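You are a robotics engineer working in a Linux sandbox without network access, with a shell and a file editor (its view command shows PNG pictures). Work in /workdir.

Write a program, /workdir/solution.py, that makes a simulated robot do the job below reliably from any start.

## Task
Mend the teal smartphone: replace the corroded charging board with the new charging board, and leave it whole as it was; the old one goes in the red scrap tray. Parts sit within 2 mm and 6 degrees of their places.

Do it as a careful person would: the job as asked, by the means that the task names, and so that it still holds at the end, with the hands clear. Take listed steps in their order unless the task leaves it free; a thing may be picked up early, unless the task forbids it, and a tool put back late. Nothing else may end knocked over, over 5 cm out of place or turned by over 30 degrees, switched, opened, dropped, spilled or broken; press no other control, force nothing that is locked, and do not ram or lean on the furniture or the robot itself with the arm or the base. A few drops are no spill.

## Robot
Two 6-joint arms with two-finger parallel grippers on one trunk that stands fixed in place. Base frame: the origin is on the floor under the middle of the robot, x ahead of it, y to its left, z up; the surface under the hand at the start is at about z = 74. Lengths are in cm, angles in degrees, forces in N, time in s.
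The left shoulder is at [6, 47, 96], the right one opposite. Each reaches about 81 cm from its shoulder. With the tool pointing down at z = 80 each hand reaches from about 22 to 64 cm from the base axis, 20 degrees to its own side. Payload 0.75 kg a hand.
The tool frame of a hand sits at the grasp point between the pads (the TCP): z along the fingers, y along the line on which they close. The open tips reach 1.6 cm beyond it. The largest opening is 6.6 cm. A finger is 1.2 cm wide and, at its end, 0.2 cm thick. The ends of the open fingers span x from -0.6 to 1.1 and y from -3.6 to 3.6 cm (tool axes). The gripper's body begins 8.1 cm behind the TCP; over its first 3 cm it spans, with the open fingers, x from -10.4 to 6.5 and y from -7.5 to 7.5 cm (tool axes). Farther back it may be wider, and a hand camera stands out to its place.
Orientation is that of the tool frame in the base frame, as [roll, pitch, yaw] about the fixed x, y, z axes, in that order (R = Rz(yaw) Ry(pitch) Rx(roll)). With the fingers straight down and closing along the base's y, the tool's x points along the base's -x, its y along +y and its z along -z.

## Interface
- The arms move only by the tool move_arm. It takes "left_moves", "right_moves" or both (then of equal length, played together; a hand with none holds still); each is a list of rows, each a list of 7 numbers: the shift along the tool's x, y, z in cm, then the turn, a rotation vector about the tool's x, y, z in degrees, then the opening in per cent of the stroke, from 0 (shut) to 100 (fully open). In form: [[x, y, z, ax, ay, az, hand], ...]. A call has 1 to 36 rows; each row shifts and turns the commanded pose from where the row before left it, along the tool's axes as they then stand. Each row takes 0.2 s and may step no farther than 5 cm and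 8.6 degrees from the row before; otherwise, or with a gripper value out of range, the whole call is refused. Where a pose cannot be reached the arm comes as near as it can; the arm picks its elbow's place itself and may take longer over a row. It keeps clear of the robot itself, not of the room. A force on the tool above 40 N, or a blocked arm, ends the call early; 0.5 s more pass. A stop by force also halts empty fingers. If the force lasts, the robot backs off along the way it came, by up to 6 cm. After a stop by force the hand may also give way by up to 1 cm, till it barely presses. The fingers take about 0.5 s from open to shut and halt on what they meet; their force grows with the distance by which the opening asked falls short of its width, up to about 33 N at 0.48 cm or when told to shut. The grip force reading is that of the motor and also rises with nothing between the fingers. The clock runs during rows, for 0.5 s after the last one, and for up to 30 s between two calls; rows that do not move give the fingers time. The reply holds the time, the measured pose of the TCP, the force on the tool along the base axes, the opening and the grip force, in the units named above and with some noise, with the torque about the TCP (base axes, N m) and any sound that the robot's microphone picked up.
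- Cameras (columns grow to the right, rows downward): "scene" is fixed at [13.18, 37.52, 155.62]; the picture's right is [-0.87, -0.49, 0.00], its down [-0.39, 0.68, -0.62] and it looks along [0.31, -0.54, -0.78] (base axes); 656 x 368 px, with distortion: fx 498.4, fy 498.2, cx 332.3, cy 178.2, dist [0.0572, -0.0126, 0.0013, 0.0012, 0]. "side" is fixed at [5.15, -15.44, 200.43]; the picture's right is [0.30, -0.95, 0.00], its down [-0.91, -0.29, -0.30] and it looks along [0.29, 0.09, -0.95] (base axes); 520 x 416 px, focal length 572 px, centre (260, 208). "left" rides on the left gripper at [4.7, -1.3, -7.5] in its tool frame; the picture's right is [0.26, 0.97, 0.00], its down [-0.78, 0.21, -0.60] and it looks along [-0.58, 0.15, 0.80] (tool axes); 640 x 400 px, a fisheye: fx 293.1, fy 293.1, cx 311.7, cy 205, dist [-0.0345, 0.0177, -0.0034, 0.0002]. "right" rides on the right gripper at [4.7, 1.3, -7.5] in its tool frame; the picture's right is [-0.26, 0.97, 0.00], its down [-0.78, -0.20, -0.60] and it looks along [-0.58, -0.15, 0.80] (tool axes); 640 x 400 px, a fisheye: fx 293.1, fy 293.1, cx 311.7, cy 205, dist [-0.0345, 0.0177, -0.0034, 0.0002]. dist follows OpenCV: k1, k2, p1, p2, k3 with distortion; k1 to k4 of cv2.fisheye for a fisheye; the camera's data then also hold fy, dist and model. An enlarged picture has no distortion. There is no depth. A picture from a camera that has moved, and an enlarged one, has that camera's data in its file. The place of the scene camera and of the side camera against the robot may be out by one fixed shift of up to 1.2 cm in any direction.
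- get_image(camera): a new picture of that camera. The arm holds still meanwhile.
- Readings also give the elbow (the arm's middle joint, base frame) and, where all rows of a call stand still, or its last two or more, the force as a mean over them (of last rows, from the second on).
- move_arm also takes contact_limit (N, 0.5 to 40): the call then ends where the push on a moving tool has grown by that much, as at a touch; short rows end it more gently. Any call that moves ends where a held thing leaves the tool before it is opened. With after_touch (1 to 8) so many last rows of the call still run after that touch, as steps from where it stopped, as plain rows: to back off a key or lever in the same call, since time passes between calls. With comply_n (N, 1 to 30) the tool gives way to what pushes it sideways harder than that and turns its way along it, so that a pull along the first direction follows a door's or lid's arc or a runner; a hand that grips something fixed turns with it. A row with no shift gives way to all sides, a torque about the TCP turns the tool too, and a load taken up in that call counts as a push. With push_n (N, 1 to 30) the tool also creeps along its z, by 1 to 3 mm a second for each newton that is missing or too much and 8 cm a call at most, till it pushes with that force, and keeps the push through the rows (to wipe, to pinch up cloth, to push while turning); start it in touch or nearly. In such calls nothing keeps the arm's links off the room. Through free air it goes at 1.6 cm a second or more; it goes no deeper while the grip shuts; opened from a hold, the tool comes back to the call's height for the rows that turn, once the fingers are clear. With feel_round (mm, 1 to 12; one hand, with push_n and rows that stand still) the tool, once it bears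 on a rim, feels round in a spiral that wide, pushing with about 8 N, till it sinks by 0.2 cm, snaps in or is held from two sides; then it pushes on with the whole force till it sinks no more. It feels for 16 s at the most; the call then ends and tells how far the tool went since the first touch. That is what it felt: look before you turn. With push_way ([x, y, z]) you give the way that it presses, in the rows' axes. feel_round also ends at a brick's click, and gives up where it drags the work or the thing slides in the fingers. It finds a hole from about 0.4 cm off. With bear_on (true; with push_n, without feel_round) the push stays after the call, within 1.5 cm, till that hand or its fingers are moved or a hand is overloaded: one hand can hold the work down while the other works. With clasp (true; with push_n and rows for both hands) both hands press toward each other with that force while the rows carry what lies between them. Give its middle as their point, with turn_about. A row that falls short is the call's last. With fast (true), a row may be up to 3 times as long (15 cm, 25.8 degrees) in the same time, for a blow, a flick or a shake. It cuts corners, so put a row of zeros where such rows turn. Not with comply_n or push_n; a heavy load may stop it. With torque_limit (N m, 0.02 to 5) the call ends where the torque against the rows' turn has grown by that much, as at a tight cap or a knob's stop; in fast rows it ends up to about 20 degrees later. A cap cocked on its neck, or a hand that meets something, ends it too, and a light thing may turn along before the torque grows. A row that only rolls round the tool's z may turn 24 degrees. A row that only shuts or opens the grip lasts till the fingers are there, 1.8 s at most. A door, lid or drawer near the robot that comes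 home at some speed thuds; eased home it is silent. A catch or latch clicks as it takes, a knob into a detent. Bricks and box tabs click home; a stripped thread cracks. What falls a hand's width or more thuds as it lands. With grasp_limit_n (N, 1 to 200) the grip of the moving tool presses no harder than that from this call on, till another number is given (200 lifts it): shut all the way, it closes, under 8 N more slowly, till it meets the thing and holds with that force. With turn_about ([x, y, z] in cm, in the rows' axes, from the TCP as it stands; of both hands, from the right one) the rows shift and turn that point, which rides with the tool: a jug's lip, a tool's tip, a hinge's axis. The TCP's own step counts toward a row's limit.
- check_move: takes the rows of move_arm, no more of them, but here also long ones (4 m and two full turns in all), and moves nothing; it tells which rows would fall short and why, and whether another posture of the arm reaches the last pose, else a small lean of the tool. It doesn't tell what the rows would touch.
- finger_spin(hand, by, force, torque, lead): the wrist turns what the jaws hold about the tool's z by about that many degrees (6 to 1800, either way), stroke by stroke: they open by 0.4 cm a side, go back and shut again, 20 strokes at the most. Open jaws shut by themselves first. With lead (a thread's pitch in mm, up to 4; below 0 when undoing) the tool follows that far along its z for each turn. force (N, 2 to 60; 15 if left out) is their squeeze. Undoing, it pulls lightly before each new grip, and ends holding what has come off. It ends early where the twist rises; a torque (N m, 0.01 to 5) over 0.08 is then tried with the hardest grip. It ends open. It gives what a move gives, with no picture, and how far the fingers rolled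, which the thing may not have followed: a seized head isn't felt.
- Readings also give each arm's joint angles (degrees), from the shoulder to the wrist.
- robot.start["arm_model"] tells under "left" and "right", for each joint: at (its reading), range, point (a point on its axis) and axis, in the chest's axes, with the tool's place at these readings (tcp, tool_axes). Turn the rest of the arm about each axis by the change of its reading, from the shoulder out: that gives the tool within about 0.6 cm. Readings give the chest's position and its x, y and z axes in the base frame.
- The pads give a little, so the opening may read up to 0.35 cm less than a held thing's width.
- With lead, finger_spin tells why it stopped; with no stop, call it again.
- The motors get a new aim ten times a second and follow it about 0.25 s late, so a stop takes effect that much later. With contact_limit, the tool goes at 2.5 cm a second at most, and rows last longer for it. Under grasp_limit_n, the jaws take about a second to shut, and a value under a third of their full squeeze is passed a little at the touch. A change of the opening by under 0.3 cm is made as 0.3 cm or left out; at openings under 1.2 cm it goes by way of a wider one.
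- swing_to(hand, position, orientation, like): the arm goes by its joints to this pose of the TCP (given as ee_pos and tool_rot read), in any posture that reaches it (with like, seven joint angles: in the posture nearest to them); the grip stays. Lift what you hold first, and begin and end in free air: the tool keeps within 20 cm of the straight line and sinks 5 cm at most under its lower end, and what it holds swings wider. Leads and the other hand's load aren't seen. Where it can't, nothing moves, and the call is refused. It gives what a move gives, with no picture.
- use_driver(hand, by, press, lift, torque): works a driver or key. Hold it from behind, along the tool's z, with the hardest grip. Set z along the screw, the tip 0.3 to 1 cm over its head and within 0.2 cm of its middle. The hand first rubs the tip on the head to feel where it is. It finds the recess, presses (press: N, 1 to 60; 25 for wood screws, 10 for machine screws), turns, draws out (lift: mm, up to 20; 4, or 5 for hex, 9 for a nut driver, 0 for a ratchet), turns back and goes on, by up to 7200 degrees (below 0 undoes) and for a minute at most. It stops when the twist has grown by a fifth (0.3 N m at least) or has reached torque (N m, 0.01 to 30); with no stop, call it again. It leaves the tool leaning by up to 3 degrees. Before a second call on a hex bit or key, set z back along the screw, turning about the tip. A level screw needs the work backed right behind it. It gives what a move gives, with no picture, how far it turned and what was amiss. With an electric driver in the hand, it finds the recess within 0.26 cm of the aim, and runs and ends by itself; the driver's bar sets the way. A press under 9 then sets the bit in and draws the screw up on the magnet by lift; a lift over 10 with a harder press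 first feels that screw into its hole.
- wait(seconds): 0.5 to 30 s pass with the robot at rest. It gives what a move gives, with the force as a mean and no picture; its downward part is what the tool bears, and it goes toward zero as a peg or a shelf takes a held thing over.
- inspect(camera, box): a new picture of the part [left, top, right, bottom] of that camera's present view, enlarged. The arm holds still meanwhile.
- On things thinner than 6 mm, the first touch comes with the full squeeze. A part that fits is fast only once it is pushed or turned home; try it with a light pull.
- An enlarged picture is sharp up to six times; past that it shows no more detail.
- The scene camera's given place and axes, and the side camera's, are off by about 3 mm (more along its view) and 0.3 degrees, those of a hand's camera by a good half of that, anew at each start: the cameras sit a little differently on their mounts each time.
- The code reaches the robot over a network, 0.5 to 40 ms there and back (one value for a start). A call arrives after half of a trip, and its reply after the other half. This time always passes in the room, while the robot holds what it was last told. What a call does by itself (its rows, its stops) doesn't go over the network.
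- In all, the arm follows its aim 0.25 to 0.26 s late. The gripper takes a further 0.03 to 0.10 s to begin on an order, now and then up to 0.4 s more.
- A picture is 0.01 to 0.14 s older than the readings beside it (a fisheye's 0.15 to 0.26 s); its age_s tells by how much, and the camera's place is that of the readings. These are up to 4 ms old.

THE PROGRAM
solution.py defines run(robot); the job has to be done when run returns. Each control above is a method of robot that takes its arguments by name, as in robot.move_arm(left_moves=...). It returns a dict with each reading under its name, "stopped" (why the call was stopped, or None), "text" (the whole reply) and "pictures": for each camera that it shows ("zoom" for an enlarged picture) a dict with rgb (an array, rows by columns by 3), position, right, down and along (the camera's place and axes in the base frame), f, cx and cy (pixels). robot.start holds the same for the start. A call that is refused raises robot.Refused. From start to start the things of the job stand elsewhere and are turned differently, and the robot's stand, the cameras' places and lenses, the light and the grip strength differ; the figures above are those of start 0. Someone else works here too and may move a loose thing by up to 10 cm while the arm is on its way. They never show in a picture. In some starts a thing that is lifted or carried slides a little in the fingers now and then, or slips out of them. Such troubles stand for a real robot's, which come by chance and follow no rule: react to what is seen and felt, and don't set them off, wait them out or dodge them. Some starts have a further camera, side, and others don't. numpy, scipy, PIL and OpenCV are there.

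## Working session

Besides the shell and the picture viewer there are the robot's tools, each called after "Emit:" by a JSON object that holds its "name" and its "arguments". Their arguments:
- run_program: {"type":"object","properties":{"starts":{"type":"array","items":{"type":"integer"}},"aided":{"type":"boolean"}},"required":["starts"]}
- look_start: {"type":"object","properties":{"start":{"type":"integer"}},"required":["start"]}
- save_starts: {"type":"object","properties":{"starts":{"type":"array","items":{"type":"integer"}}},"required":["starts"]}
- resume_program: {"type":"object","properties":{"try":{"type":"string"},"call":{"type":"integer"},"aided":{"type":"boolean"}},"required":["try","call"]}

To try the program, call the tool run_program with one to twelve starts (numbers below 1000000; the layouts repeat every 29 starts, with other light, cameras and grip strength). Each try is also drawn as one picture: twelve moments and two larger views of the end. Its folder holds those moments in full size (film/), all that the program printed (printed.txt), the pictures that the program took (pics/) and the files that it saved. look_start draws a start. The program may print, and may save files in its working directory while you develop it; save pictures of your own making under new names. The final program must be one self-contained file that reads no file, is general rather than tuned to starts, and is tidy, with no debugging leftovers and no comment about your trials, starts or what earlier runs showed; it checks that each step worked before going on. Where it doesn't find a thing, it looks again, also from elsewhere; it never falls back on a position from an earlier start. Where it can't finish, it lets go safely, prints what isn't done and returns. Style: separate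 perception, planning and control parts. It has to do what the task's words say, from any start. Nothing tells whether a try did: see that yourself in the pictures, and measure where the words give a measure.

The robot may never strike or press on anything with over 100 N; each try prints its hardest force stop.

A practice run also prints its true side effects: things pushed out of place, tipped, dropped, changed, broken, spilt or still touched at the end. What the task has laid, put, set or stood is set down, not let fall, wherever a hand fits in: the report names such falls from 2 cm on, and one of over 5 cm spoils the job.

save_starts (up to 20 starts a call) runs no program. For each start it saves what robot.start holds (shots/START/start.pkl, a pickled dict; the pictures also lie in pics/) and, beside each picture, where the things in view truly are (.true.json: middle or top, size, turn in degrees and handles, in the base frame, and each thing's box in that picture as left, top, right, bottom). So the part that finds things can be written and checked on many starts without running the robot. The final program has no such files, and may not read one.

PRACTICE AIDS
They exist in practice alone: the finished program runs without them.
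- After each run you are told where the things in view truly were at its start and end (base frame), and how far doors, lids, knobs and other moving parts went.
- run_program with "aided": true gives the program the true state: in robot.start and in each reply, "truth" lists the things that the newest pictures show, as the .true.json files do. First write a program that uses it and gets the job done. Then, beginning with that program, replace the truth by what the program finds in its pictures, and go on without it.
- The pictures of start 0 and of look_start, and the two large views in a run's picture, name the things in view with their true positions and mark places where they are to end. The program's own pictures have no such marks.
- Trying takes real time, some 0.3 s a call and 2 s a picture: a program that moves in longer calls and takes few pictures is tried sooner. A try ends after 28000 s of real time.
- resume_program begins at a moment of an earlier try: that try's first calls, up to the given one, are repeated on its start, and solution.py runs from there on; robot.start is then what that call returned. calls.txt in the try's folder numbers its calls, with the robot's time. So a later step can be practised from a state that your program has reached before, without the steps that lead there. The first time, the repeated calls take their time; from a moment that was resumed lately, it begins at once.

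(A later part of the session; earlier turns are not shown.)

```bash
cd /workdir; cat src/l_repair.py src/z_run.py
```

```text
TRIES = 7


class Repair(Handling):
    """The steps of the job.  Each goes on from the state that it finds, so it can be tried again."""

    failures = 0

    def steps(self):
        bench = self.bench
        return ([("look over the bench", self.survey, ())]
                + [(f"take out the {part.name}", self.take_out, (part,)) for part in bench.stack[::-1]]
                + [("put the corroded board in the scrap tray", self.scrap, (bench.old,))]
                + [(f"fit the {part.name}", self.install, (part,)) for part in [bench.new, *bench.stack]])

    def survey(self):
        bench = self.bench
        for arm in self.arms:
            arm.stand_aside()
        holder, views = find_holder({name: self.robot.get_image(camera=name)["pictures"][name]
                                     for name in self.robot.start["pictures"]})
        self.hands = sorted((Hand(arm, holder) for arm in self.arms), key=lambda hand: hand.distance(np.zeros(3)))
        main = self.active = self.hands[0]
        close_views = self.orient(main)
        if not close_views:
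            raise Trouble(f"the {main.side} hand's camera does not find the holder")
        for view in close_views + views:
            self.space.add(view)
        for thing, lift in ((bench.mat, 0.0), (bench.tray, 0.0), (bench.new, PEDESTAL)):
            score, place = bench.sight(main, close_views + views, thing, lift)
            log("survey", thing.name, score, place)  # DEV
            thing.place = place if score > 0.35 else None
            if score < 0.55 and thing is not bench.mat:
                self.search(thing)
        bench.pad.place = bench.new.place.copy()
        self.hands.sort(key=lambda hand: hand.distance(np.zeros(3)) + 0.15 * hand.distance(bench.new.middle))
        self.reserve_spots()

    def reserve_spots(self):
        bench, main, grip = self.bench, self.hands[0], self.bench.new.grips[0]
        tray_hand = tray_plan(bench.tray, bench.old, self.hands)[0]
        if tray_hand is not main or lean_for(main, grip, [bench.new.place])[1] > 1.5:
            self.reserve(bench.new, [(hand, grip.hold(15)) for hand in self.hands])
        for part in sorted(bench.stack, key=lambda part: -np.prod((part.body.high - part.body.low)[:2])):
            self.reserve(part, [(main, part.grip.hold(lean_for(main, part.grip, [part.place])[0]))])

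    def reserve(self, part, reachers):
        """Set a place on the bench aside for a part, if there is one that the (hand, hold) pairs reach."""
        self.space.spots.pop(part, None)
        for margin in (0.5, 0.1):
            place = self.space.find(part, self.bench.known(), reachers, np.array([-10.0, 0.0]), margin)
            if place is not None:
                self.space.spots[part] = place
                log("spot", part.name, apply(place, part.body.middle), yaw_of(place), len(reachers))  # DEV
                return place
        return None

    def spot_for(self, part, reachers):
        """A place on the bench for a part, if need be one set aside for another part or seen to be taken before."""
        for relent in (lambda: None, self.space.spots.clear, lambda: self.space.blocked.fill(0)):
            relent()
            if self.reserve(part, reachers) is not None:
                return self.space.spots[part]
        raise Trouble(f"there is no room on the bench for the {part.name}")

    def park(self, part, others=()):
        """Set a held part down on the bare bench, where its own hand and the other (hand, hold) pairs reach it."""
        hand, grip, place = part.hand, part.grip, self.space.spots.get(part)
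        tilt = grip.last_lean - part.lean if grip.last_lean else 0
        reachers = [(hand, grip.hold(part.lean + tilt / 2)), *others]
        if tilt:
            reachers.append((hand, pose(turn([0, 0, grip.yaw]) @ [-2.5, 0, 0]) @ grip.hold(grip.last_lean)))
        for attempt in range(6):
            if attempt or place is None or any(one.stretch(place @ hold) > REACH + 1 for one, hold in reachers):
                place = self.spot_for(part, reachers)
            if self.spot_is_clear(hand, part, place, tilt / 2):
                if tilt:
                    return self.tip_over(part, place, tilt)
                if self.set_down(part, place, 0.55 + 0.15 * attempt):
                    return
                self.space.block(grid_over(footprint(part, place, 0)))
        raise Trouble(f"no bare place is to be found for the {part.name}")

    def find(self, part):
        """Make sure where a part is that was lost or could not be taken from the holder, and that it lies face up."""
        if part.misses and part.over_holder and not (part.lost or part.hand or part.seated and part.presses):
            part.lost = not self.pinpoint(part)
        for _ in range(6):
            if part.lost:
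                self.search(part)
                if part.over_holder:
                    self.pinpoint(part)
            if not part.tumbled:
                return
            if not part.hand:
                self.take(part, [], [])
            self.park(part)
        raise Trouble(f"the {part.name} does not come to lie face up")

    def pinpoint(self, part):
        hand = min(self.hands, key=lambda hand: hand.distance(part.middle) + 3 * (hand is not self.active))
        self.use(hand)
        found = self.locate(hand, part)
        part.seated = part.seated and (self.misfit(part) < [0.18, 0.15]).all()
        return found

    def take(self, part, takers, goals):
        """Pick a part up; if it lies awkwardly on the bench, slide it free first."""
        cost, plan = grip_plan(self.bench, part, self.hands, takers, goals)
        awkward = cost > 18 and apply(part.place, part.base())[:, 2].min() < BENCH + 0.3
        way = awkward and drag_plan(self.bench, self.space, part, self.hands)
        if way:
            self.drag(part, *way)
            cost, plan = grip_plan(self.bench, part, self.hands, takers, goals)
        if plan is None:
            part.lost = True
            raise Trouble(f"the {part.name} lies out of reach")
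        self.pick(part, *plan)

    def bring(self, part, takers, goals):
        """Get a part into one of the hands that can take it to these poses, if need be by way of the bench."""
        grip = part.grips[0]
        for _ in range(3):
            if not part.hand:
                self.take(part, takers, goals)
            in_reach = all(part.hand.stretch(goal @ part.hold) < REACH + 2 for goal in goals)
            if part.hand in takers and part.grip is grip and in_reach:
                return
            hand = min(takers, key=lambda hand: lean_for(hand, grip, goals)[1] + (hand is not self.hands[0]))
            self.park(part, [(hand, grip.hold(max(15, lean_for(hand, grip, goals)[0])))])
        raise Trouble(f"neither hand can bring the {part.name} to its place")

    def take_out(self, part):
        self.find(part)
        if not part.hand and part.over_holder:
            self.take(part, self.hands, [])
        if part.hand:
            self.park(part)

    def scrap(self, part):
        bench, tray = self.bench, self.bench.tray
        if tray.lost:
            self.search(tray)
        self.find(part)
        outline = apply(inverse(tray.place) @ part.place, part.base())[:, :2]
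        if not part.hand and (np.abs(outline) < TRAY.high[:2]).all():
            return
        hand, place, lean = tray_plan(tray, part, self.hands)
        if bench.new in self.space.spots:
            self.space.spots[part] = self.space.spots[bench.new]
        self.bring(part, [hand], [])
        self.space.spots.pop(part, None)
        tip = self.tip_for(part, place, lean - part.lean)
        tip[2, 3] = self.cruise(part)
        hand.travel(tip, tip[2, 3])
        view = hand.look(apply(tray.place, tray.corners(1.0)))
        if not bench.measure(hand, view, tray, 1.5, 8, 0.3, 1.0) or bench.resembles(hand, view, tray) < 0.3:
            tray.lost = True
            raise Trouble("the scrap tray is not where it was")
        tray.place = pose([*tray.place[:2, 3], 0], yaw=yaw_of(tray.place))
        _, place, lean = tray_plan(tray, part, [hand])
        if not self.set_down(part, place, 0.55 + 0.2 * self.failures, lean - part.lean):
            raise Trouble("the corroded board does not come down on the tray's floor")

    def install(self, part):
        if part.hand:
            self.park(part)
        self.find(part)
        if part.bed and part.refusals > 1:
            self.take_out(part)
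            part.refusals = 0
            self.is_seated(self.active, part.bed, 0.12)
        if part.bed and not part.bed.seated:
            self.install(part.bed)
        self.bring(part, self.hands, [self.bench.seat(part)])
        self.space.spots.pop(part, None)
        hand, snaps = part.hand, part.hand.arm.snaps
        self.seat(part)
        if not self.is_seated(hand, part, 0.095 + 0.02 * min(self.failures, 4)):
            part.refusals += 1
            raise Trouble(f"the {part.name} did not drop into its seat")
        for point in 2 * list(part.presses):
            if hand.arm.snaps <= snaps:
                self.press(hand, part, point)
        if part.presses and hand.arm.snaps <= snaps:
            part.seated, part.refusals = False, 2
            raise Trouble(f"the {part.name} did not snap home")

    # ---- when a step goes wrong

    def tend_frame(self):
        """Put the phone's frame back into the holder, if a part has pulled it out."""
        frame = self.bench.frame
        if not frame.seated and self.bench.held_by(self.active) in (None, frame):
            if not frame.hand and self.is_seated(self.active, frame, 0.13):
                self.press(self.active, frame, *frame.presses)
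            else:
                self.install(frame)

    def attempt(self, step, *arguments):
        for self.failures in range(TRIES):
            try:
                if self.failures:
                    self.recover()
                self.tend_frame()
                return step(*arguments)
            except Trouble as trouble:
                log("TROUBLE", trouble)  # DEV
                if self.failures == TRIES - 1:
                    raise
                print(f"Trying again: {trouble}.")

    def recover(self):
        """Bring the working hand to a safe height, and note whether it has lost what it held."""
        hand = self.active
        if hand is None:
            return
        part = self.bench.held_by(hand)
        if part and not self.grips(hand, part):
            part.place, part.hand, part.lost = part.pose, None, True
            part = None
        hand.arm.stopped, hand.arm.offset = None, np.zeros(6)
        if not part and hand.arm.gap > 0.3 and hand.arm.opening == 0:
            hand.grip(hand.arm.gap + 0.8)
        height = max(hand.tip[2, 3], self.cruise(part))
        if hand.arm.chain.room(hand.arm.tool) < 0.5:
            hand.go(vantage(hand, hand.tip[:3, 3], height, hand.tip[:3, :3]), pace=0.4, learn=0.0)
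        hand.rise(height - hand.tip[2, 3], pace=0.4)

    def finish(self):
        """Set down what is still held, and take the hands clear."""
        if self.active is None:
            return
        for action in (self.recover, self.unload, lambda: self.retire(self.active)):
            try:
                action()
            except (Trouble, self.robot.Refused) as trouble:
                print(f"While letting go: {trouble}.")

    def unload(self):
        """Park a held part, or else lower it where it was taken from till it rests there."""
        hand = self.active
        part = self.bench.held_by(hand)
        if part is None:
            return
        try:
            self.park(part)
        except Trouble:
            self.recover()
            if part.hand:
                hand.travel(raised(self.tip_for(part, part.place), 0.8), self.cruise(part))
                hand.touch()
                self.let_go(hand, part, part.play)


def run(robot):
    repair = Repair(robot)
    steps = repair.steps()
    try:
        while steps:
            _, step, arguments = steps[0]
            repair.attempt(step, *arguments)
            steps.pop(0)
    except Exception as trouble:
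        print(f"Stopped: {trouble}.")
        print("Not done: " + "; ".join(name for name, _, _ in steps) + ".")
    else:
        print("The new charging board is in, the phone is closed, and the old board lies in the scrap tray.")
    repair.finish()
```

```bash
cd /workdir; cat src/k_handling.py
```

```text
class Handling:
    """Looking for things, and taking, setting down, seating and pressing one part."""

    def __init__(self, robot):
        self.robot, self.bench, self.space = robot, Bench(), FreeSpace()
        self.arms, self.hands, self.active = [Arm(robot, side) for side in ("right", "left")], [], None

    # ---- getting about

    def cruise(self, part=None):
        """The height of the finger tips at which they, and a part that may swing in them, pass over everything."""
        top = max(apply(thing.pose, thing.corners())[:, 2].max() for thing in self.bench.known() if thing is not part)
        if part and part.hand:
            corners = apply(part.pose, part.corners()) - part.hand.tip[:3, 3]
            swing = 0.15 * np.linalg.norm(corners[:, :2], axis=1).max()
            return max(top + 0.9, min(top + 0.9 + swing, BENCH + 4.6)) - corners[:, 2].min()
        return top + 1.5

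    def retire(self, hand):
        """Take an empty hand up and to its own side, out of the other's way."""
        if self.bench.held_by(hand) is None:
            hand.rise(max(0.0, 8 - hand.tip[2, 3]), pace=2.0)
            hand.arm.stand_aside()

    def use(self, hand):
        if self.active not in (None, hand):
            self.retire(self.active)
        self.active = hand
        if not hand.oriented:
            self.orient(hand)

    # ---- looking

    def orient(self, hand):
        """Find how a hand's camera sits and, where it can, the holder; gives the views that showed the holder."""
        bench, views = self.bench, []
        hand.arm.opening = 100.0
        body = Body([solid for thing in [bench.holder, *bench.phone()] for solid in thing.body.solids])
        shoulder = apply(hand.base, hand.arm.chain.shoulder)
        heading = np.degrees(np.arctan2(-shoulder[1], -shoulder[0]))
        for back, height, yaw in ((5, 14, 0), (15, 9, 0), (12, 14, heading), (18, 7, heading), (8, 18, -heading / 2)):
            hand.travel(vantage(hand, turn([0, 0, yaw]) @ [-back, 0, 0], height, attitude(yaw)), height)
            if hand.clarity < 0.86:
                hand.calibrate()
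            view = hand.look()
            for place in likely_places(view, body, 0.0, np.zeros(2), 8, count=2, yaws=range(-12, 13, 4)):
                hand.correct(place)
                view.pose = hand.camera
                if bench.anchor(hand, view, 1.2):
                    views.append(view)
                    break
                hand.correct(inverse(place))
                view.pose = hand.camera
            if views and hand.clarity >= 0.86:
                break
        hand.oriented = True
        return views

    def search(self, thing):
        """Look for a thing from one place after another, and more closely at what may be it."""
        bench, thing.lost, thing.seated = self.bench, True, False
        thing.trail.append(np.zeros(3) if thing.place is None else thing.middle)
        load = bench.held_by(self.active)
        hands = [self.active] + [hand for hand in self.hands if hand is not self.active and not load]
        height, lean = (self.cruise(load), load.lean) if load else (7.0, 0)
        stances = [(0, lean), (90, lean), (-90, lean)] + ([] if load else [(0, -25)])
        best = 0.33, None
        for hand, tip, middle in lookouts(hands, self.space, thing.trail[0], height, stances):
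            self.use(hand)
            hand.arm.opening = 0.0 if load else 100.0
            hand.travel(tip, min(height, 6))
            view = hand.look()
            if np.linalg.norm(tip[:2, 3]) < 14:
                bench.anchor(hand, view, 0.7)
            bench.review(hand, view)
            spots, rated = [], []
            for thing.body in thing.forms:
                rated += [(score, place, apply(place, thing.corners(1.0))) for score, place in
                          bench.identify(hand, view, thing, bench.guesses(hand, view, thing, middle, 15))]
            for score, place, corners in sorted(rated, key=lambda entry: -entry[0]):
                new = all(np.linalg.norm((corners.mean(0) - spot)[:2]) > 1 for spot in spots)
                if new and score > 0.15 and best[0] < 0.62 and len(spots) < 3:
                    spots.append(corners.mean(0))
                    closer = hand.look(corners)
                    for thing.body in thing.forms:
                        rating, found = bench.close_up(hand, closer, thing, place)
                        best = best_of([best, (rating, (thing.body, found))])
                        rating > 0.2 and log("search", thing.name, score, spots[-1], thing.body.slope, rating, apply(found, thing.body.middle), yaw_of(found), tilt_of(found))  # DEV
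            if best[0] >= 0.62:
                break
        if best[1] is None:
            raise Trouble(f"the {thing.name} is not to be seen")
        (thing.body, thing.place), thing.lost = best[1], False
        truth()  # DEV

    def phone_view(self, hand, point=None):
        """A picture of the part of the phone round a point or the fingers, by which the hand's pose is corrected."""
        middle = np.clip(hand.tip[:3, 3] if point is None else point, [-4, -1, 0.5], [2, 1, 0.5])
        view = hand.look([middle + (x, y, 0) for x in (-4.2, 4.2) for y in (-4.6, 4.6)])
        hidden = any(thing.trail and thing.over_holder for thing in self.bench.known())
        if not self.bench.anchor(hand, view, 0.3 if hand.tip[2, 3] < 2.5 else 0.7) and not hidden:
            raise Trouble("the holder is not to be seen")
        return view

    def watch(self, hand, part, reach):
        """Look at a part under the fingers; it may be off by reach."""
        bench = self.bench
        if part.over_holder:
            view = self.phone_view(hand)
            latched = part.seated and part.presses
            found = latched or bench.measure(hand, view, part, 0.4 * reach, 5 * reach, 0.1 * reach, 1.5 * reach)
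            found = found or reach < 0.5 or part.seated and part.misses or bench.resembles(hand, view, part) > 0.4
            if part.seated and not found:
                part.grip.misses += 1
                raise Trouble(f"the {part.name} does not seem to lie in its seat")
        else:
            view = hand.look(apply(part.place, part.corners(reach + 0.2)))
            found = bench.measure(hand, view, part, reach, 10 * reach, 0.4 * reach, 1.5 * reach, close_up=True)
            resemblance = bench.resembles(hand, view, part)
            log("resembles", part.name, resemblance)  # DEV
            found = resemblance > 0.7 or found and (reach < 0.5 or resemblance > 0.25)
        if not found:
            score, place = bench.close_up(hand, view, part, part.place)
            log("close up", score, place, tilt_of(place))  # DEV
            part.place, part.lost = (place, False) if score > 0.5 else (part.place, True)
            raise Trouble(f"the {part.name} is not where it was")

    def spot_is_clear(self, hand, part, place, tilt):
        """Look, from beside it, whether the bench is still bare where a held part is to go."""
        outline = footprint(part, place, 0.2)
        tip = self.tip_for(part, place, tilt)
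        tip[2, 3] = self.cruise(part)
        hand.travel(sidelong(hand, part, tip, outline, self.space), tip[2, 3])
        view = hand.look()
        points, marked = marks_on_bench(view, sum(self.bench.surroundings(hand), []), outline.mean(0), 9)
        inside = Delaunay(outline).find_simplex(points[:, :2]) >= 0
        log("spot check", part.name, int(inside.sum()), int((marked & inside).sum()), int(marked.sum()))  # DEV
        if (marked & inside).sum() < 8:
            return True
        self.space.block(points[marked])
        self.bench.trace(hand, view)
        return False

    # ---- handling one part

    def pick(self, part, hand, grip, lean, play):
        self.use(hand)
        part.grip, part.lean = grip, lean
        hand.arm.opening = min(100.0, 100 * (grip.width + play) / STROKE)
        clear = part.body.high[2] - grip.point[2] + 0.4
        hand.travel(raised(part.place @ part.hold, clear + 2.2), self.cruise())
        self.watch(hand, part, 1.0)
        hand.go(raised(part.place @ part.hold, clear + 0.2), pace=1.0)
        grip.misses += 1
        for _ in range(2):
            self.approach(hand, part, clear, 0.15)
            if -self.grip_error(hand, part)[2] > clear + 0.8:
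                raise Trouble(f"something stops the fingers above the {part.name}")
            if np.abs(self.grip_error(hand, part)[:2]).max() < 0.13:
                break
        if part.over_holder:
            self.reach_in(hand, part)
        else:
            self.stand_by(hand, part, play)
        snaps = hand.arm.snaps - bool(part.seated and part.presses)
        hand.grip(0, part.squeeze)
        log("grip", lean, part.grips.index(grip), play, self.grip_error(hand, part), hand)  # DEV
        too_high = part.seated and -self.grip_error(hand, part)[2] > 0.17 + 0.05 * part.misses
        if too_high or not self.grips(hand, part):
            self.adjust_grip(hand, part)
            raise Trouble(f"the fingers did not close well on the {part.name}")
        part.start_afresh()
        taken = step_of(inverse(part.place @ part.hold) @ hand.tip) * [1, 0, 1, 0, 1, 0]
        part.hand, part.in_hand, part.seated = hand, inverse(part.hold @ nudge(taken)), False
        self.free(part, snaps)
        self.check_grip(part)

    def free(self, part, snaps):
        """Lift a gripped part.  If the phone's frame pops out of its catch and comes along, twist the part in it."""
        hand, frame, start = part.hand, self.bench.frame, part.hand.tip
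        for twist in (4, -4, 0):
            self.lift(part)
            if part is frame or not part.over_holder or frame.seated and hand.arm.snaps >= snaps:
                return
            frame.seated, before = False, frame.place
            hand.go(raised(start, 1.5), 0.3, learn=0.0)
            if self.bench.measure(hand, self.phone_view(hand), frame, 0.6, 3, 0.4, 5) and self.misfit(part)[1] > 0.75:
                frame.seated = (self.misfit(frame) < [0.2, 0.08]).all()
                log("frame", frame.place, tilt_of(frame.place), frame.seated)  # DEV
                return
            frame.place = before
            hand.go(start, 0.2, learn=0.0)
            turned = before @ pose(part.grip.point, yaw=twist) @ pose(-part.grip.point)
            hand.settle(raised(turned @ inverse(part.in_hand), 0.05), apply(part.in_hand, part.base()), 0.1, 0.2, 3)
            log("twisted", hand.tip[:3, 3] - start[:3, 3], yaw_of(part.pose), hand)  # DEV
        self.let_go(hand, part, part.play)
        raise Trouble(f"the {part.name} sticks in the frame")

    def lift(self, part):
        hand, start = part.hand, part.hand.tip
        for height, pace in ((0.45, 0.15), (1.0, 0.2), (2.0, 0.35), (3.0, 0.5), (4.0, 0.5)):
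            hand.go(raised(start, height), pace, learn=0.0)
            log("lift", height, hand.tip[:3, 3] - start[:3, 3])  # DEV
            if hand.tip[2, 3] - start[2, 3] > 0.6:
                return
        raise Trouble(f"the {part.name} does not come loose")

    def drag(self, part, hand, tip, shift):
        """Slide a part over the bench, under the shut finger tips, to where it can be gripped."""
        on_part = inverse(part.place) @ tip
        self.use(hand)
        hand.arm.opening = 100.0
        hand.travel(raised(tip, 2.0), self.cruise())
        self.bench.measure(hand, hand.look(apply(part.place, part.corners(1.2))), part, 1.0, 10, 0.1, 1.0)
        hand.grip(0)
        hand.settle(raised(part.place @ on_part, 0.4), [(0, 0, 0)], 0.2, 0.2)
        hand.touch()
        log("drag", part.name, shift, hand)  # DEV
        hand.slide(shift)
        log("dragged", hand)  # DEV
        hand.rise(1.5, pace=0.3)
        part.move(pose(shift))
        part.start_afresh()
        self.search(part)

    def grips(self, hand, part):
        return abs(hand.arm.gap - (part.grip.width - 0.1)) < 0.2

    def check_grip(self, part):
        if not self.grips(part.hand, part):
            raise Trouble(f"the {part.name} slipped out of the fingers")

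    def adjust_grip(self, hand, part):
        """After a grip that closed on something else, aim a little higher; after one that missed, a little lower."""
        if part.seated:
            part.grip.point[2] += 0.05 * np.sign(hand.arm.gap - part.grip.width)
        hand.grip(max(part.grip.width, hand.arm.gap) + 0.5)

    def grip_error(self, hand, part):
        """How far the finger tips are from their place on a part: along them, across them and downward."""
        level = inverse(part.grip.hold(0))
        return (level @ inverse(part.place) @ hand.tip - level @ part.hold)[:3, 3]

    def approach(self, hand, part, height, upright):
        points = [(0, sign * part.grip.width / 2, 0) for sign in (-1, 1)]
        hand.settle(raised(part.place @ part.hold, height), points, 0.12, upright, tries=3)
        self.watch(hand, part, 0.3)
        log("pick", part.name, height, self.grip_error(hand, part), hand)  # DEV

    def reach_in(self, hand, part):
        """Bring the open fingers to a part in the phone, by sight."""
        for tries_left in range(4, -1, -1):
            self.approach(hand, part, 0.0, 0.06)
            if (np.abs(self.grip_error(hand, part)) < [0.2, 0.2, 0.08]).all() or not tries_left:
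                hand.relax()
                log("relaxed", self.grip_error(hand, part))  # DEV
                if (np.abs(self.grip_error(hand, part)) < [0.25, 0.25, 0.12]).all():
                    return

    def stand_by(self, hand, part, play):
        """Stand the open fingers down on either side of a part, which tells just how low it lies."""
        def above_sole(height):
            return raised(part.place @ part.hold, part.sole - part.grip.point[2] + height)

        for attempt in range(4):
            if attempt:
                hand.rise(0.4, pace=0.2)
            hand.settle(above_sole(0.3), [(0, 0, 0)], min(0.15, play / 6), 0.2, 3)
            hand.touch()
            sole = apply(part.place, [*part.grip.point[:2], part.sole])
            rise = hand.lowest - sole[2]
            log("touch", rise, hand)  # DEV
            if rise > 0.38 + 0.05 * part.misses:
                hand.rise(0.5, pace=0.2)
                break
            if rise > -0.6:
                sight = sole - hand.camera[:3, 3]
                part.move(pose(sight * rise / sight[2]))
            if part.step or rise <= -0.6:
                hand.settle(above_sole(part.step), [(0, 0, 0)], 0.2, 0.08)
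                hand.relax()
            else:
                hand.ease()
            view = hand.look(apply(part.place, part.corners(0.7)))
            if not any(self.bench.measure(hand, view, part, reach, 10 * reach, 0.01, 0.5) for reach in (0.3, 0.8)):
                hand.rise(1.2, pace=0.3, rest=2)
                self.watch(hand, part, 1.0)
                if attempt < 2:
                    continue
                break
            log("eased", hand.lowest - sole[2] - rise, self.grip_error(hand, part), hand)  # DEV
            along, across, down = self.grip_error(hand, part)
            if (np.array([abs(along), abs(across), -down]) < np.array([0.25, 0.45, 0.15]) + 0.05 * attempt).all():
                return
        raise Trouble(f"the fingers do not come down beside the {part.name}")

    def let_go(self, hand, part, play):
        part.place, part.hand = part.pose, None
        hand.grip(part.grip.width + play)

    def tip_for(self, part, place, tilt=0.0):
        """The pose of the finger tips that puts a held part at a pose, or stands it there on its edge by a tilt."""
        tip = place @ inverse(part.in_hand) @ pose(rotation=turn([0, -tilt, 0]))
        level, tilted = (apply(where, part.body.corners)[:, 2].min() for where in (place, tip @ part.in_hand))
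        return raised(tip, level - tilted)

    def set_down(self, part, place, slack, tilt=0.0):
        """Set a held part down at a pose; False if it meets something higher above that than the slack."""
        hand, tip = part.hand, self.tip_for(part, place, tilt)
        hand.travel(raised(tip, 1.2), self.cruise(part))
        self.check_grip(part)
        hand.step(raised(tip, 0.25), learn=0.0)
        hand.touch()
        rise = hand.tip[2, 3] - tip[2, 3]
        log("set", part.name, rise, hand)  # DEV
        if rise > slack:
            hand.rise(1.5, pace=0.4)
            return False
        hand.correct(pose([0, 0, min(rise, 0.5)]))
        hand.ease()
        self.let_go(hand, part, 1.2)
        part.place = pose((part.middle - apply(place, part.body.middle)) * [1, 1, 0]) @ place
        hand.rise(0.8, pace=0.3)
        hand.rise(2.4, rest=2)
        self.watch(hand, part, 0.7)
        log("lies", part.name, part.middle, yaw_of(part.place), tilt_of(part.place))  # DEV
        return True

    def tip_over(self, part, place, tilt):
        """Stand a tumbled plate on its edge so that it falls on its back.  A flat one is rolled on in a light grip."""
        hand, tip = part.hand, self.tip_for(part, place, tilt)
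        hand.travel(raised(tip, 1.2), self.cruise(part) + 1.5)
        self.check_grip(part)
        hand.step(raised(tip, 0.25), learn=0.0)
        hand.touch()
        log("tip over", hand.tip[:3, 3] - tip[:3, 3], hand)  # DEV
        hand.ease()
        if not part.body.slope:
            hand.grip(0, 6)
            hand.slide(turn([0, 0, yaw_of(tip)]) @ [1.8, 0, -0.5])
            log("rolled", hand.tip[:3, 3] - tip[:3, 3], hand)  # DEV
        self.let_go(hand, part, 1.2)
        part.lost = True
        hand.rise(2.4, pace=0.4)

    def misfit(self, part):
        """How far the lower corners of a part are beside their seat in the phone at most, and above it on the whole."""
        errors = apply(inverse(self.bench.seat(part)) @ part.pose, part.base()) - part.base()
        log("   misfit", errors.mean(0))  # DEV
        return np.array([np.linalg.norm(errors[:, :2], axis=1).max(), errors[:, 2].mean()])

    def check_slide(self, part):
        """See from close up whether a narrow part has slid along the fingers, which a wider picture does not tell."""
        hand, before = part.hand, part.in_hand
        if not part.wide:
            view = hand.look(apply(part.pose, part.corners(0.7)))
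            self.bench.measure(hand, view, part, 0.5, 5, 0.3, 1.0, close_up=True)
            slide = (apply(part.in_hand, part.body.middle) - apply(before, part.body.middle))[2]
            log("slide", slide)  # DEV
            if abs(slide) < 0.15:
                part.in_hand = before

    def find_in_fingers(self, part, view, reaches):
        """Correct the pose of a held part by a view; it may have slid in the fingers or swung round them."""
        hand, before = part.hand, part.in_hand
        for reach, swing in [(reach, 0) for reach in reaches] + [(1.0, swing) for swing in (7, -7, 14, -14)]:
            part.in_hand = pose(rotation=turn([0, swing, 0])) @ before
            if self.bench.measure(hand, view, part, reach, 10 * reach, 0.1 * reach, 3 * reach):
                return
        part.in_hand = before
        raise Trouble(f"the {part.name} is not to be seen in the fingers")

    def seat(self, part):
        """Line a held part up just above its seat, and let it go."""
        bench, hand = self.bench, part.hand
        above = bench.seat(part) @ inverse(part.in_hand)
        above[2, 3] = self.cruise(part)
        hand.travel(above, above[2, 3])
        self.check_slide(part)
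        for attempt in range(15):
            self.check_grip(part)
            self.find_in_fingers(part, self.phone_view(hand), (0.4, 1.0) if attempt == 0 else (0.2, 0.5, 1.0))
            log("seat", part.name, step_of(inverse(part.hold) @ inverse(part.in_hand)))  # DEV
            if (self.misfit(part) < [0.06 + 0.004 * attempt, part.hover + 0.12]).all():
                hand.relax()
                if (self.misfit(part) < [0.09 + 0.004 * attempt, part.hover + 0.2]).all():
                    self.let_go(hand, part, part.play)
                    return hand.rise(0.6, pace=0.2)
            points = apply(part.in_hand, part.base())
            goal = raised(bench.seat(part), part.hover) @ inverse(part.in_hand)
            if attempt % 5:
                hand.settle(goal, points, 0.05, 0.1, tries=5)
            else:
                hand.arm.offset[0] = 0.0
                hand.settle(raised(goal, 0.4), points, 0.15, 0.1, tries=2)
        raise Trouble(f"the {part.name} cannot be lined up with its seat")

    def locate(self, hand, part):
        """Find from its sides just how a part lies on the phone or the holder; False if it is not to be seen there."""
        bench, sightings = self.bench, []
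        guess = part.place  # DEV
        hand.arm.opening = 100.0
        for tip in side_views(hand, part.middle):
            hand.travel(tip, 2.6)
            view = self.phone_view(hand, part.middle)
            if any(bench.measure(hand, view, part, reach, 12 * reach, 0.3 * reach, 6 * reach) for reach in (0.4, 1.2)):
                sightings.append((view, part.middle, bench.surroundings(hand, [part])))
            log("side", yaw_of(tip), len(sightings), part.middle - apply(guess, part.body.middle), yaw_of(part.place), tilt_of(part.place))  # DEV
            if len(sightings) == part.sides:
                triangulate(part, sightings)
                return True
        return False

    def is_seated(self, hand, part, slack):
        """Draw the hand back and look whether a part lies in its seat, or loose on its catch, within the slack."""
        hand.rise(max(0.0, 2.6 - hand.tip[2, 3]))
        part.place, part.seated = self.bench.seat(part), False
        part.lost = not self.locate(hand, part)
        log("check", part.name, not part.lost, tilt_of(part.place))  # DEV
        part.seated = not part.lost and (self.misfit(part) < [slack + 0.08, slack + 0.25 * bool(part.presses)]).all()
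        truth()  # DEV
        for thing in self.bench.phone():
            thing.place = self.bench.seat(thing)
        return part.seated

    def press(self, hand, part, point):
        """Push on a point of a part with the shut finger tips, till it snaps home."""
        top = self.bench.frame.place @ pose(point)
        lean = easiest_lean(hand, lambda lean: [top @ pose(rotation=attitude(0, lean))])[0]
        slant = np.sin(np.radians(lean))
        spot = top @ pose([0.3 * np.sign(slant), 0, 0.5 * abs(slant)], attitude(0, lean))
        hand.arm.opening, snaps = 0.0, hand.arm.snaps
        hand.travel(raised(spot, 1.5), self.cruise())
        hand.grip(0)
        self.phone_view(hand)
        hand.settle(raised(spot, 0.5), [(0, 0, 0)], 0.1, 0.15)
        hand.touch()
        log("press", lean, hand.tip[:3, 3] - spot[:3, 3], hand)  # DEV
        if hand.arm.snaps <= snaps:
            hand.bear(32)
        log("pressed", hand.tip[:3, 3] - spot[:3, 3])  # DEV
        hand.rise(0.8, pace=0.3)
```

```bash
cd /workdir; cat src/i_bench.py
```

```text
# ----------------------------------------------------------------------------- what lies on the bench

LEANS = (0, 5, -5, 10, -10, 15, -15, 20, -20, 25, -25, 30, -30)


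class Thing:
    """A body with its pose in the holder's frame, or with the hand that holds it.

    Its forms are the bodies as which it may be found, each with its grips.
    Its trail lists where it was lost, and then where it was thought to be found but was not.
    """

    def __init__(self, name, body, place=None, two_sided=False):
        self.name, self.body, self.place, self.two_sided = name, body, place, two_sided
        self.hand, self.in_hand, self.seated, self.lost = None, None, place is not None, False
        self.forms, self.trail = {body: []}, []

    @property
    def tumbled(self):
        return self.body.slope is not None

    @property
    def pose(self):
        return self.hand.tip @ self.in_hand if self.hand else self.place

    @property
    def middle(self):
        return apply(self.pose, self.body.middle)

    @property
    def wide(self):
        """Whether its size in a picture tells how far away it is."""
        return self.body.high[1] - self.body.low[1] > 3

    @property
    def over_holder(self):
        return not self.tumbled and bool((np.abs(self.middle[:2]) < HOLDER.high[:2] + 1).all())

    def corners(self, margin=0.0):
        low, high = self.body.low - [margin, margin, 0], self.body.high + [margin, margin, 0]
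        return np.stack(np.meshgrid(*zip(low, high)), -1).reshape(-1, 3)

    def base(self):
        return self.corners()[::2]

    def move(self, motion):
        if self.hand:
            self.in_hand = rigid(inverse(self.hand.tip) @ motion @ self.pose)
        else:
            self.place = rigid(motion @ self.place)


class Grip:
    """Where the finger tips take a part, with their heading, the part's width there and the leans to try in turn.

    A grip with a last lean serves to tip a tumbled part over, by going on to that lean.
    """

    def __init__(self, point, yaw, width, leans=LEANS, last_lean=None):
        self.point, self.yaw, self.width, self.misses = np.array(point, float), yaw, width, 0
        self.leans, self.last_lean = leans, last_lean

    def hold(self, lean):
        """The pose of the finger tips on the part."""
        slant = np.sin(np.radians(lean))
        return pose(self.point + turn([0, 0, self.yaw]) @ [0.4 * slant, 0, 0.5 * abs(slant)], attitude(self.yaw, lean))

    def cover(self, play, lean=0, heights=(0.0,)):
        """Points that the fingers cover, at heights above their tips, when open by this much more than the width."""
        points = [(x, sign * (self.width / 2 + y), -height) for height in heights for sign in (-1, 1)
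                  for x in np.linspace(-0.6 - 0.36 * height, 0.6 + 0.2 * height, 9)
                  for y in np.linspace(0.1, play / 2 + 0.3 + 0.45 * height, 7)]
        return apply(self.hold(lean), points)


class Part(Thing):
    """A part of the phone; its body is drawn where it sits in the phone.

    Only the first of its grips suits the phone, where the fingers may open by play; the others free it from a corner.
    Outside the phone the finger tips go down to the level of its sole, and then up again by step.
    It is let go hover above its seat, looked at from so many sides, and pushed home at the points listed in presses.
    Its bed is the loose part that keeps it from going home if that has shifted.
    """

    def __init__(self, name, body, height, grips, play, hover, presses=(), sole=None, step=0.0, squeeze=200, sides=2,
                 bed=None, **options):
        super().__init__(name, body, **{"place": np.eye(4), **options})
        self.bed, self.refusals = bed, 0
        self.forms[body] = [Grip((x, y, height), wrap(yaw + half), width)
                            for half in (0, 180) for x, y, yaw, width in grips]
        self.grip, self.lean, self.play, self.hover, self.presses = self.grips[0], 0, play, hover, presses
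        self.sole, self.step, self.squeeze, self.sides = body.low[2] if sole is None else sole, step, squeeze, sides

    @property
    def grips(self):
        return self.forms[self.body]

    @property
    def hold(self):
        return self.grip.hold(self.lean)

    @property
    def misses(self):
        """How often the fingers have come for it since they last took it."""
        return sum(grip.misses for grip in self.grips)

    def start_afresh(self):
        self.trail = []
        for grip in itertools.chain(*self.forms.values()):
            grip.misses = 0


def shapes(things):
    return [(thing.body, thing.pose) for thing in things]


def triangulate(part, sightings):
    """Correct a part's pose by all the views that showed it, each with where it showed its middle and what else."""
    if len(sightings) > 1:
        part.move(pose(meeting_point([(view.pose[:3, 3], middle) for view, middle, _ in sightings]) - part.middle))
    heading = yaw_of(part.place)
    for view, _, surroundings in sightings:
        pivot = part.place @ pose(part.body.middle)
        result = fit(view, [(part.body, part.place)], *surroundings, pivot, [0.01, 0.01, 0.01, 6, 6, 3], 0.22)
        if result.support > 0.45:
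            part.move(result.motion)
    if tilt_of(part.place) < (7 if part.presses else 3.5):
        part.place = pose(part.middle, yaw=heading) @ pose(-part.body.middle)


def tumbled_grips(body):
    """Grips on a tumbled plate.  A raised one is taken near its foot.

    A flat one is taken at its far end to turn it over, or by its middle to bring it into the open first.
    """
    point = np.r_[body.middle[:2], body.low[2] + 0.16]
    if body.slope:
        point[0] -= 0.6 * np.cos(np.radians(body.slope))
        return [Grip(point, yaw, 1.85, way * (10 + np.array(LEANS[:9])), -30 * way) for yaw, way in ((0, 1), (180, -1))]
    return [grip for yaw in (-90, 90, 0, 180) for grip in
            (Grip(point, yaw, 1.85), Grip(point + turn([0, 0, yaw]) @ [0.55, 0, 0], yaw, 1.85, (-30, -25), 45))]


def tumbled_places(body, eye, point):
    """Poses of a tumbled plate that is seen at a point.  One that leans has slid off the holder's edge."""
    level = BENCH + body.middle[2] - body.low[2]
    middle = eye + (point - eye) * (level - eye[2]) / (point[2] - eye[2])
    gaps = np.abs(middle[:2]) - HOLDER.high[:2]
    headings = 90 * gaps.argmax() + 180 * (middle[gaps.argmax()] > 0) + np.arange(-90, 90, 20)
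    if 0 < body.slope < 90:
        headings = headings[3:7] if gaps.max() < 3 else []
    return [pose(middle, yaw=heading) @ pose(-body.middle) for heading in headings]


class Bench:
    """The things of the job, and how pictures tell where they are."""

    def __init__(self):
        on_board = dict(height=0.5, grips=[(-5.2, -2.02, 0, 0.73), (-5.15, -2.02, 90, 1.27)],
                        play=0.77, hover=0.3, sole=0.45)
        self.old = Part("corroded board", OLD_BOARD, **on_board)
        self.new = Part("new board", NEW_BOARD, **on_board, place=None)
        cable = Part("link cable", CABLE, 0.5, [(2.65, -0.8, 0, 1.4), (-4.55, -0.8, 0, 1.4)],
                     0.8, 0.33, [(-1, -0.8, 0.38)], bed=self.new, two_sided=True)
        battery = Part("battery", BATTERY, 0.63, [(x, 0, 0, 4.4) for x in (-0.9, -2.7, 0.9)] + [(-0.9, 0, 90, 5.6)],
                       0.8, 0.3)
        speaker = Part("loudspeaker", SPEAKER, 0.85, [(-5, 1.55, 0, 1.5), (-5, 1.55, 90, 1.4)],
                       0.6, 0.2, step=0.3, two_sided=True)
        guard = Part("connector guard", GUARD, 0.96, [(-5, -0.55, -90, 1.7), (-5, -0.55, 0, 2.0)],
                     0.6, 0.3, [(-5, -0.55, 1.2)], bed=speaker, two_sided=True)
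        guard.forms.update({body: tumbled_grips(body) for body in TUMBLED_GUARD})
        coil = Part("charging coil", COIL, 0.78, [(-0.8, 0, 0, 5.0), (-0.8, 0, 90, 4.0)],
                    0.8, 0.5, squeeze=12, bed=battery, two_sided=True)
        cover = Part("back cover", COVER, 0.75, [(x, 0, 0, 5.8) for x in (-1.5, -4, 3)],
                     0.8, 0.4, [(0, 0, 1.38)], sides=1, bed=coil)
        self.stack = [cable, battery, speaker, guard, coil, cover]
        self.frame = Part("phone's frame", FRAME, 0.18, [(-1.5, 0, 0, 5.8)], 0.8, 0.3, [(0, 0.5, 0.4)])
        self.holder, self.tray = Thing("holder", HOLDER, np.eye(4)), Thing("scrap tray", TRAY, two_sided=True)
        self.pad, self.mat = Thing("pad", PAD), Thing("ribbed mat", MAT, two_sided=True)
        self.holder.seated = False
        self.things = [self.holder, self.frame, self.old, self.new, *self.stack, self.tray, self.pad, self.mat]

    def phone(self):
        return [thing for thing in self.things if thing.seated and self.frame.seated]

    def seat(self, part):
        """The pose of a part that sits in the phone, or that of the phone's frame in the holder."""
        return np.eye(4) if part is self.frame else self.frame.place.copy()

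    def known(self):
        return [thing for thing in self.things if thing.pose is not None and not thing.lost]

    def held_by(self, hand):
        return next((thing for thing in self.things if thing.hand is hand), None)

    def besides(self, things):
        """The known things other than these.  While the new board stands on its pad, the pad goes with it."""
        known = self.known()
        mounted = self.new in things and self.new in known and self.pad in known
        mounted = mounted and np.linalg.norm((self.new.middle - self.pad.middle)[:2]) < 1.5
        return [thing for thing in known if thing not in things and not (mounted and thing is self.pad)]

    def loose(self, movers):
        """The other parts whose outline is not sure: they are held, or lie on the holder but not in their seat."""
        return [thing for thing in self.besides(movers)
                if isinstance(thing, Part) and not thing.seated and (thing.hand or thing.over_holder)]

    def surroundings(self, hand, movers=()):
        """The other things as two lists of (body, pose): those whose outline is sure, and the rest."""
        loose = self.loose(movers)
        sure = [thing for thing in self.besides(movers) if thing not in loose]
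        return shapes(sure), shapes(loose) + (hand.fingers() if hand else [])

    def match(self, hand, view, movers, *leeway):
        riders = [thing for thing in self.loose(movers) if self.holder in movers and not thing.hand]
        return fit(view, shapes(movers), *self.surroundings(hand, [*movers, *riders]), *leeway, riders=shapes(riders))

    def anchor(self, hand, view, reach):
        """Correct the hand's pose by where a view shows the holder, and the phone's by its play in the holder."""
        pivot = pose([*np.clip(hand.tip[:2, 3], -5, 5), 0.3])

        def match(reach):
            return self.match(hand, view, [self.holder, *self.phone()], pivot,
                              [reach, reach, reach, 3, 3, 3], reach, 3 * min(reach, 2))

        result = match(reach)
        if result.support < 0.75:
            wider = match(2.5 * reach)
            result = wider if wider.support > result.support + 0.06 else result
        if result.support < (0.38 if reach < 1 else 0.45) or result.count < 70:
            return False
        hand.correct(result.motion)
        view.pose = hand.camera
        result = self.match(hand, view, [self.holder], pivot, [0.05, 0.05, 0.05, 0.5, 0.5, 0.5], 0.15, 0)
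        if result.support > 0.6 and result.count > 150:
            hand.correct(result.motion)
            view.pose = hand.camera
        if self.frame.seated:
            result = self.match(hand, view, self.phone(), np.eye(4), [0.05, 0.05, 0.001, 0.01, 0.01, 0.3], 0.15, 0)
            for thing in self.phone() if result.support > 0.55 and result.count > 80 else []:
                thing.move(result.motion)
        return True

    def measure(self, hand, view, thing, reach, twist, rise, tilt, close_up=False):
        """Correct a thing's pose by a view.  It may be off by reach and twist, and up or down by rise and tilt."""
        pivot = thing.pose @ pose(thing.body.middle)

        def match(rise, tilt):
            return self.match(hand, view, [thing], pivot, [reach, reach, rise, tilt, tilt, max(twist, 1)], reach, twist)

        result = match(rise, tilt) if thing.wide else match(rise if close_up else 0.005, min(tilt, 0.3))
        if result.support < 0.7 and not thing.seated:
            looser = match(max(rise, 0.3), max(tilt, 3.0))
            result = looser if looser.support > result.support + 0.12 else result
        found = result.support > 0.5 and result.count >= 16
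        found = found and (thing.hand is not None or self.resembles(hand, view, thing, result.motion) > -0.1)
        if found:
            thing.move(result.motion)
        return found

    def resembles(self, hand, view, thing, motion=np.eye(4)):
        return likeness(view, thing.body, motion @ thing.pose, *self.surroundings(hand, [thing]))

    def sight(self, hand, views, thing, level=0.0):
        """The best rating and pose, in any of some views, of a thing that stands level."""
        return best_of(entry for view in views for entry in
                       self.identify(hand, view, thing, likely_places(view, thing.body, level, np.zeros(2), 26)))

    def review(self, hand, view):
        """Note just where a view shows the mat and the wide parts on the bench, and which of these are plainly gone."""
        for thing in self.besides([self.holder, self.tray, self.pad]):
            if thing.wide and not (thing.hand or thing.over_holder):
                found = self.measure(hand, view, thing, 1.5, 4, 0.01, 0.1)
                thing.lost = not found and thing is not self.mat and self.resembles(hand, view, thing) < -0.1
        if self.mat.place is None:
            score, place = self.sight(hand, [view], self.mat)
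            self.mat.place = place if score > 0.5 else None

    def trace(self, hand, view):
        """Note where a view shows the tray and the wide parts that were laid aside, as someone may have moved them."""
        for thing in [self.tray, *self.stack]:
            if thing.wide and not (thing.hand or thing.over_holder):
                score, place = self.sight(hand, [view], thing, BENCH - thing.body.low[2])
                log("trace", thing.name, score, place)  # DEV
                if score > 0.55:
                    thing.place, thing.lost = place, False

    def ground(self, points, thing):
        """The height of whatever, other than this thing, lies at these points."""
        eye = np.array([0, 0, 2000.0])
        rays = points * [1, 1, 0] - eye
        rays /= np.linalg.norm(rays, axis=1, keepdims=True)
        scene = [(other.body, pose(-eye) @ other.pose) for other in self.besides([thing]) if not other.hand]
        return np.maximum(eye[2] + cast(scene, rays)[0] * rays[:, 2], BENCH)

    def at_rest(self, thing, place):
        """The pose in which a thing comes to rest on the others if it is let down from a pose."""
        body = thing.body
        x, y = (np.linspace(body.low[k], body.high[k], 9) - body.middle[k] for k in (0, 1))
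        grid = np.stack([*np.meshgrid(x, y), np.zeros((9, 9))], -1).reshape(-1, 3)
        centre = pose(apply(place, body.middle) * [1, 1, 0], yaw=yaw_of(place))
        slopes = np.array(list(itertools.product(np.linspace(-0.6, 0.6, 25), repeat=2)))
        levels = (self.ground(apply(centre, grid), thing) - slopes @ grid[:, :2].T).max(1)
        best = (levels + 0.05 * np.abs(slopes).sum(1)).argmin()
        pitch, roll = np.degrees(np.arctan(slopes[best]))
        return centre @ pose([0, 0, levels[best]], turn([roll, -pitch, 0])) @ pose(-np.r_[body.middle[:2], body.low[2]])

    def behind(self, view, thing, place):
        """A pose shifted along the line of sight to the height at which a thing would come to rest from it."""
        centre = apply(place, thing.body.middle)
        sight = centre - view.pose[:3, 3]
        return pose(sight * (apply(self.at_rest(thing, place), thing.body.middle) - centre)[2] / sight[2]) @ place

    def guesses(self, hand, view, thing, middle, radius):
        """Poses at which a view may show a thing lying on the bench or on something else."""
        body = thing.body
        if thing.tumbled:
            scene = sum(self.surroundings(hand, [thing]), [])
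            specks = specks_on_bench(view, scene, middle, radius)[:3] if radius > 2 else [np.r_[middle, BENCH + 0.6]]
            return [place for speck in specks for place in tumbled_places(body, view.pose[:3, 3], speck)]

        def lying(level, middle, radius, **options):
            yaws = range(0, 180 if thing.two_sided else 360, 10 if (body.high - body.low).max() < 6 else 6)
            return likely_places(view, body, level - body.low[2], middle, radius, 3, yaws, **options)

        places = lying(BENCH, middle, radius) + lying(BENCH, middle, radius, share=0.15)
        if thing is self.tray:
            return places
        places += lying(BENCH + 0.5, middle, radius, ground=None)
        for support, level, colour in ((self.holder, 0.0, ORANGE), (self.holder, 0.7, DARK), (self.tray, -1.0, RED),
                                       (self.mat, -0.3, np.add(PAD_BLUE, GROOVE) / 2), (self.stack[-1], -0.5, TEAL)):
            if support in self.besides([thing]) and np.abs(support.middle[:2] - middle).max() < radius + 7:
                area = (support.middle, 9) if radius > 9 else (middle, radius)
                places += lying(level, *area, ground=colour)
        rests = [self.at_rest(thing, self.behind(view, thing, self.behind(view, thing, place))) for place in places]
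        places = rests + [place for place, rest in zip(places, rests) if tilt_of(rest) > 8]
        if thing is self.new:
            places += likely_places(view, body, PEDESTAL, middle, radius)
        if thing.place is not None and thing.over_holder:
            places += [self.seat(thing), self.at_rest(thing, thing.place)]
        return places

    def rate(self, hand, view, thing, place, slack=1.0):
        """How well a view shows a thing near a pose, and at what pose.  It may lie higher or tilted by the slack."""
        others, vague = self.surroundings(hand, [thing])
        reach = float(np.clip(0.15 * np.linalg.norm((thing.body.high - thing.body.low)[:2]), 0.5, 2))
        tilt = 2 * slack + 0.4 * tilt_of(place)
        pivot = place @ pose(thing.body.middle)
        spread = [1.0, 1.0, 0.1 * slack, 2, 2, 10] if thing.tumbled else [reach, reach, 0.3 * slack, tilt, tilt, 6]
        result = fit(view, [(thing.body, place)], others, vague, pivot, spread, spread[0], spread[5])
        heading = yaw_of(place) if thing.tumbled else 0.0 if thing.place is None else yaw_of(thing.place)
        options = sorted([result.motion @ place, half_turned(thing.body, result.motion @ place)],
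                         key=lambda option: abs(wrap(yaw_of(option) - heading)))
        score, place = best_of((likeness(view, thing.body, option, others, vague), option)
                               for option in (options[:1] if thing.two_sided else options))
        twin = {OLD_BOARD: NEW_BOARD, NEW_BOARD: OLD_BOARD, TUMBLED_GUARD[0]: GUARD}.get(thing.body)
        if twin and likeness(view, twin, place, others, vague) > (0.5 if thing.tumbled else score + 0.1):
            score = 0.0
        score *= np.interp(result.support, [0, 0.65, 1], [0, 1, 1.2])
        return score - self.doubt(view, thing, place, others + vague), place

    def doubt(self, view, thing, place, scene):
        """What speaks against a pose: it is mostly hidden, far from where the thing was lost, or was wrong before.

        So does a tilt of a narrow thing, which hardly shows in a picture, and a blank plate among those of the phone.
        """
        points = apply(place, thing.body.points)
        if thing.tumbled and (np.abs(points.mean(0)[:2]) < FRAME.high[:2]).all():
            return 1.0
        seen = in_sight(view.pose, scene, points) & view.holds(view.project(apply(inverse(view.pose), points)))
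        gaps = [np.linalg.norm((apply(place, thing.body.middle) - spot)[:2]) for spot in thing.trail] or [0]
        strayed = 0.25 + 0.03 * max(0.0, gaps[0] - 7) if thing.tumbled else 0.006 * max(0.0, gaps[0] - 11)
        return (0.6 * max(0.0, 0.6 - seen.mean()) + strayed + 0.12 * np.less(gaps[1:], 1.5).sum()
                + 0.003 * tilt_of(place) * (not thing.wide))

    def identify(self, hand, view, thing, guesses):
        """The ratings and poses that come of some guesses, the best first."""
        rated = [self.rate(hand, view, thing, place, 0.7 if thing.wide else 0.1) for place in guesses]
        return sorted(rated, key=lambda entry: -entry[0])

    def close_up(self, hand, view, thing, place):
        """The best rating and pose of a thing that lies, in whatever way, near a pose."""
        guesses = self.guesses(hand, view, thing, apply(place, thing.body.middle)[:2], 1.5)
        score, place = best_of(self.rate(hand, view, thing, guess) for guess in [place, *guesses])
        sight = apply(place, thing.body.middle) - view.pose[:3, 3]
        lower = [pose(sight * drop / abs(sight[2])) @ place for drop in (0, 0.5, 1.0) if thing.wide]
        return best_of([(score, place)] + [self.rate(hand, view, thing, guess) for guess in lower])
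```

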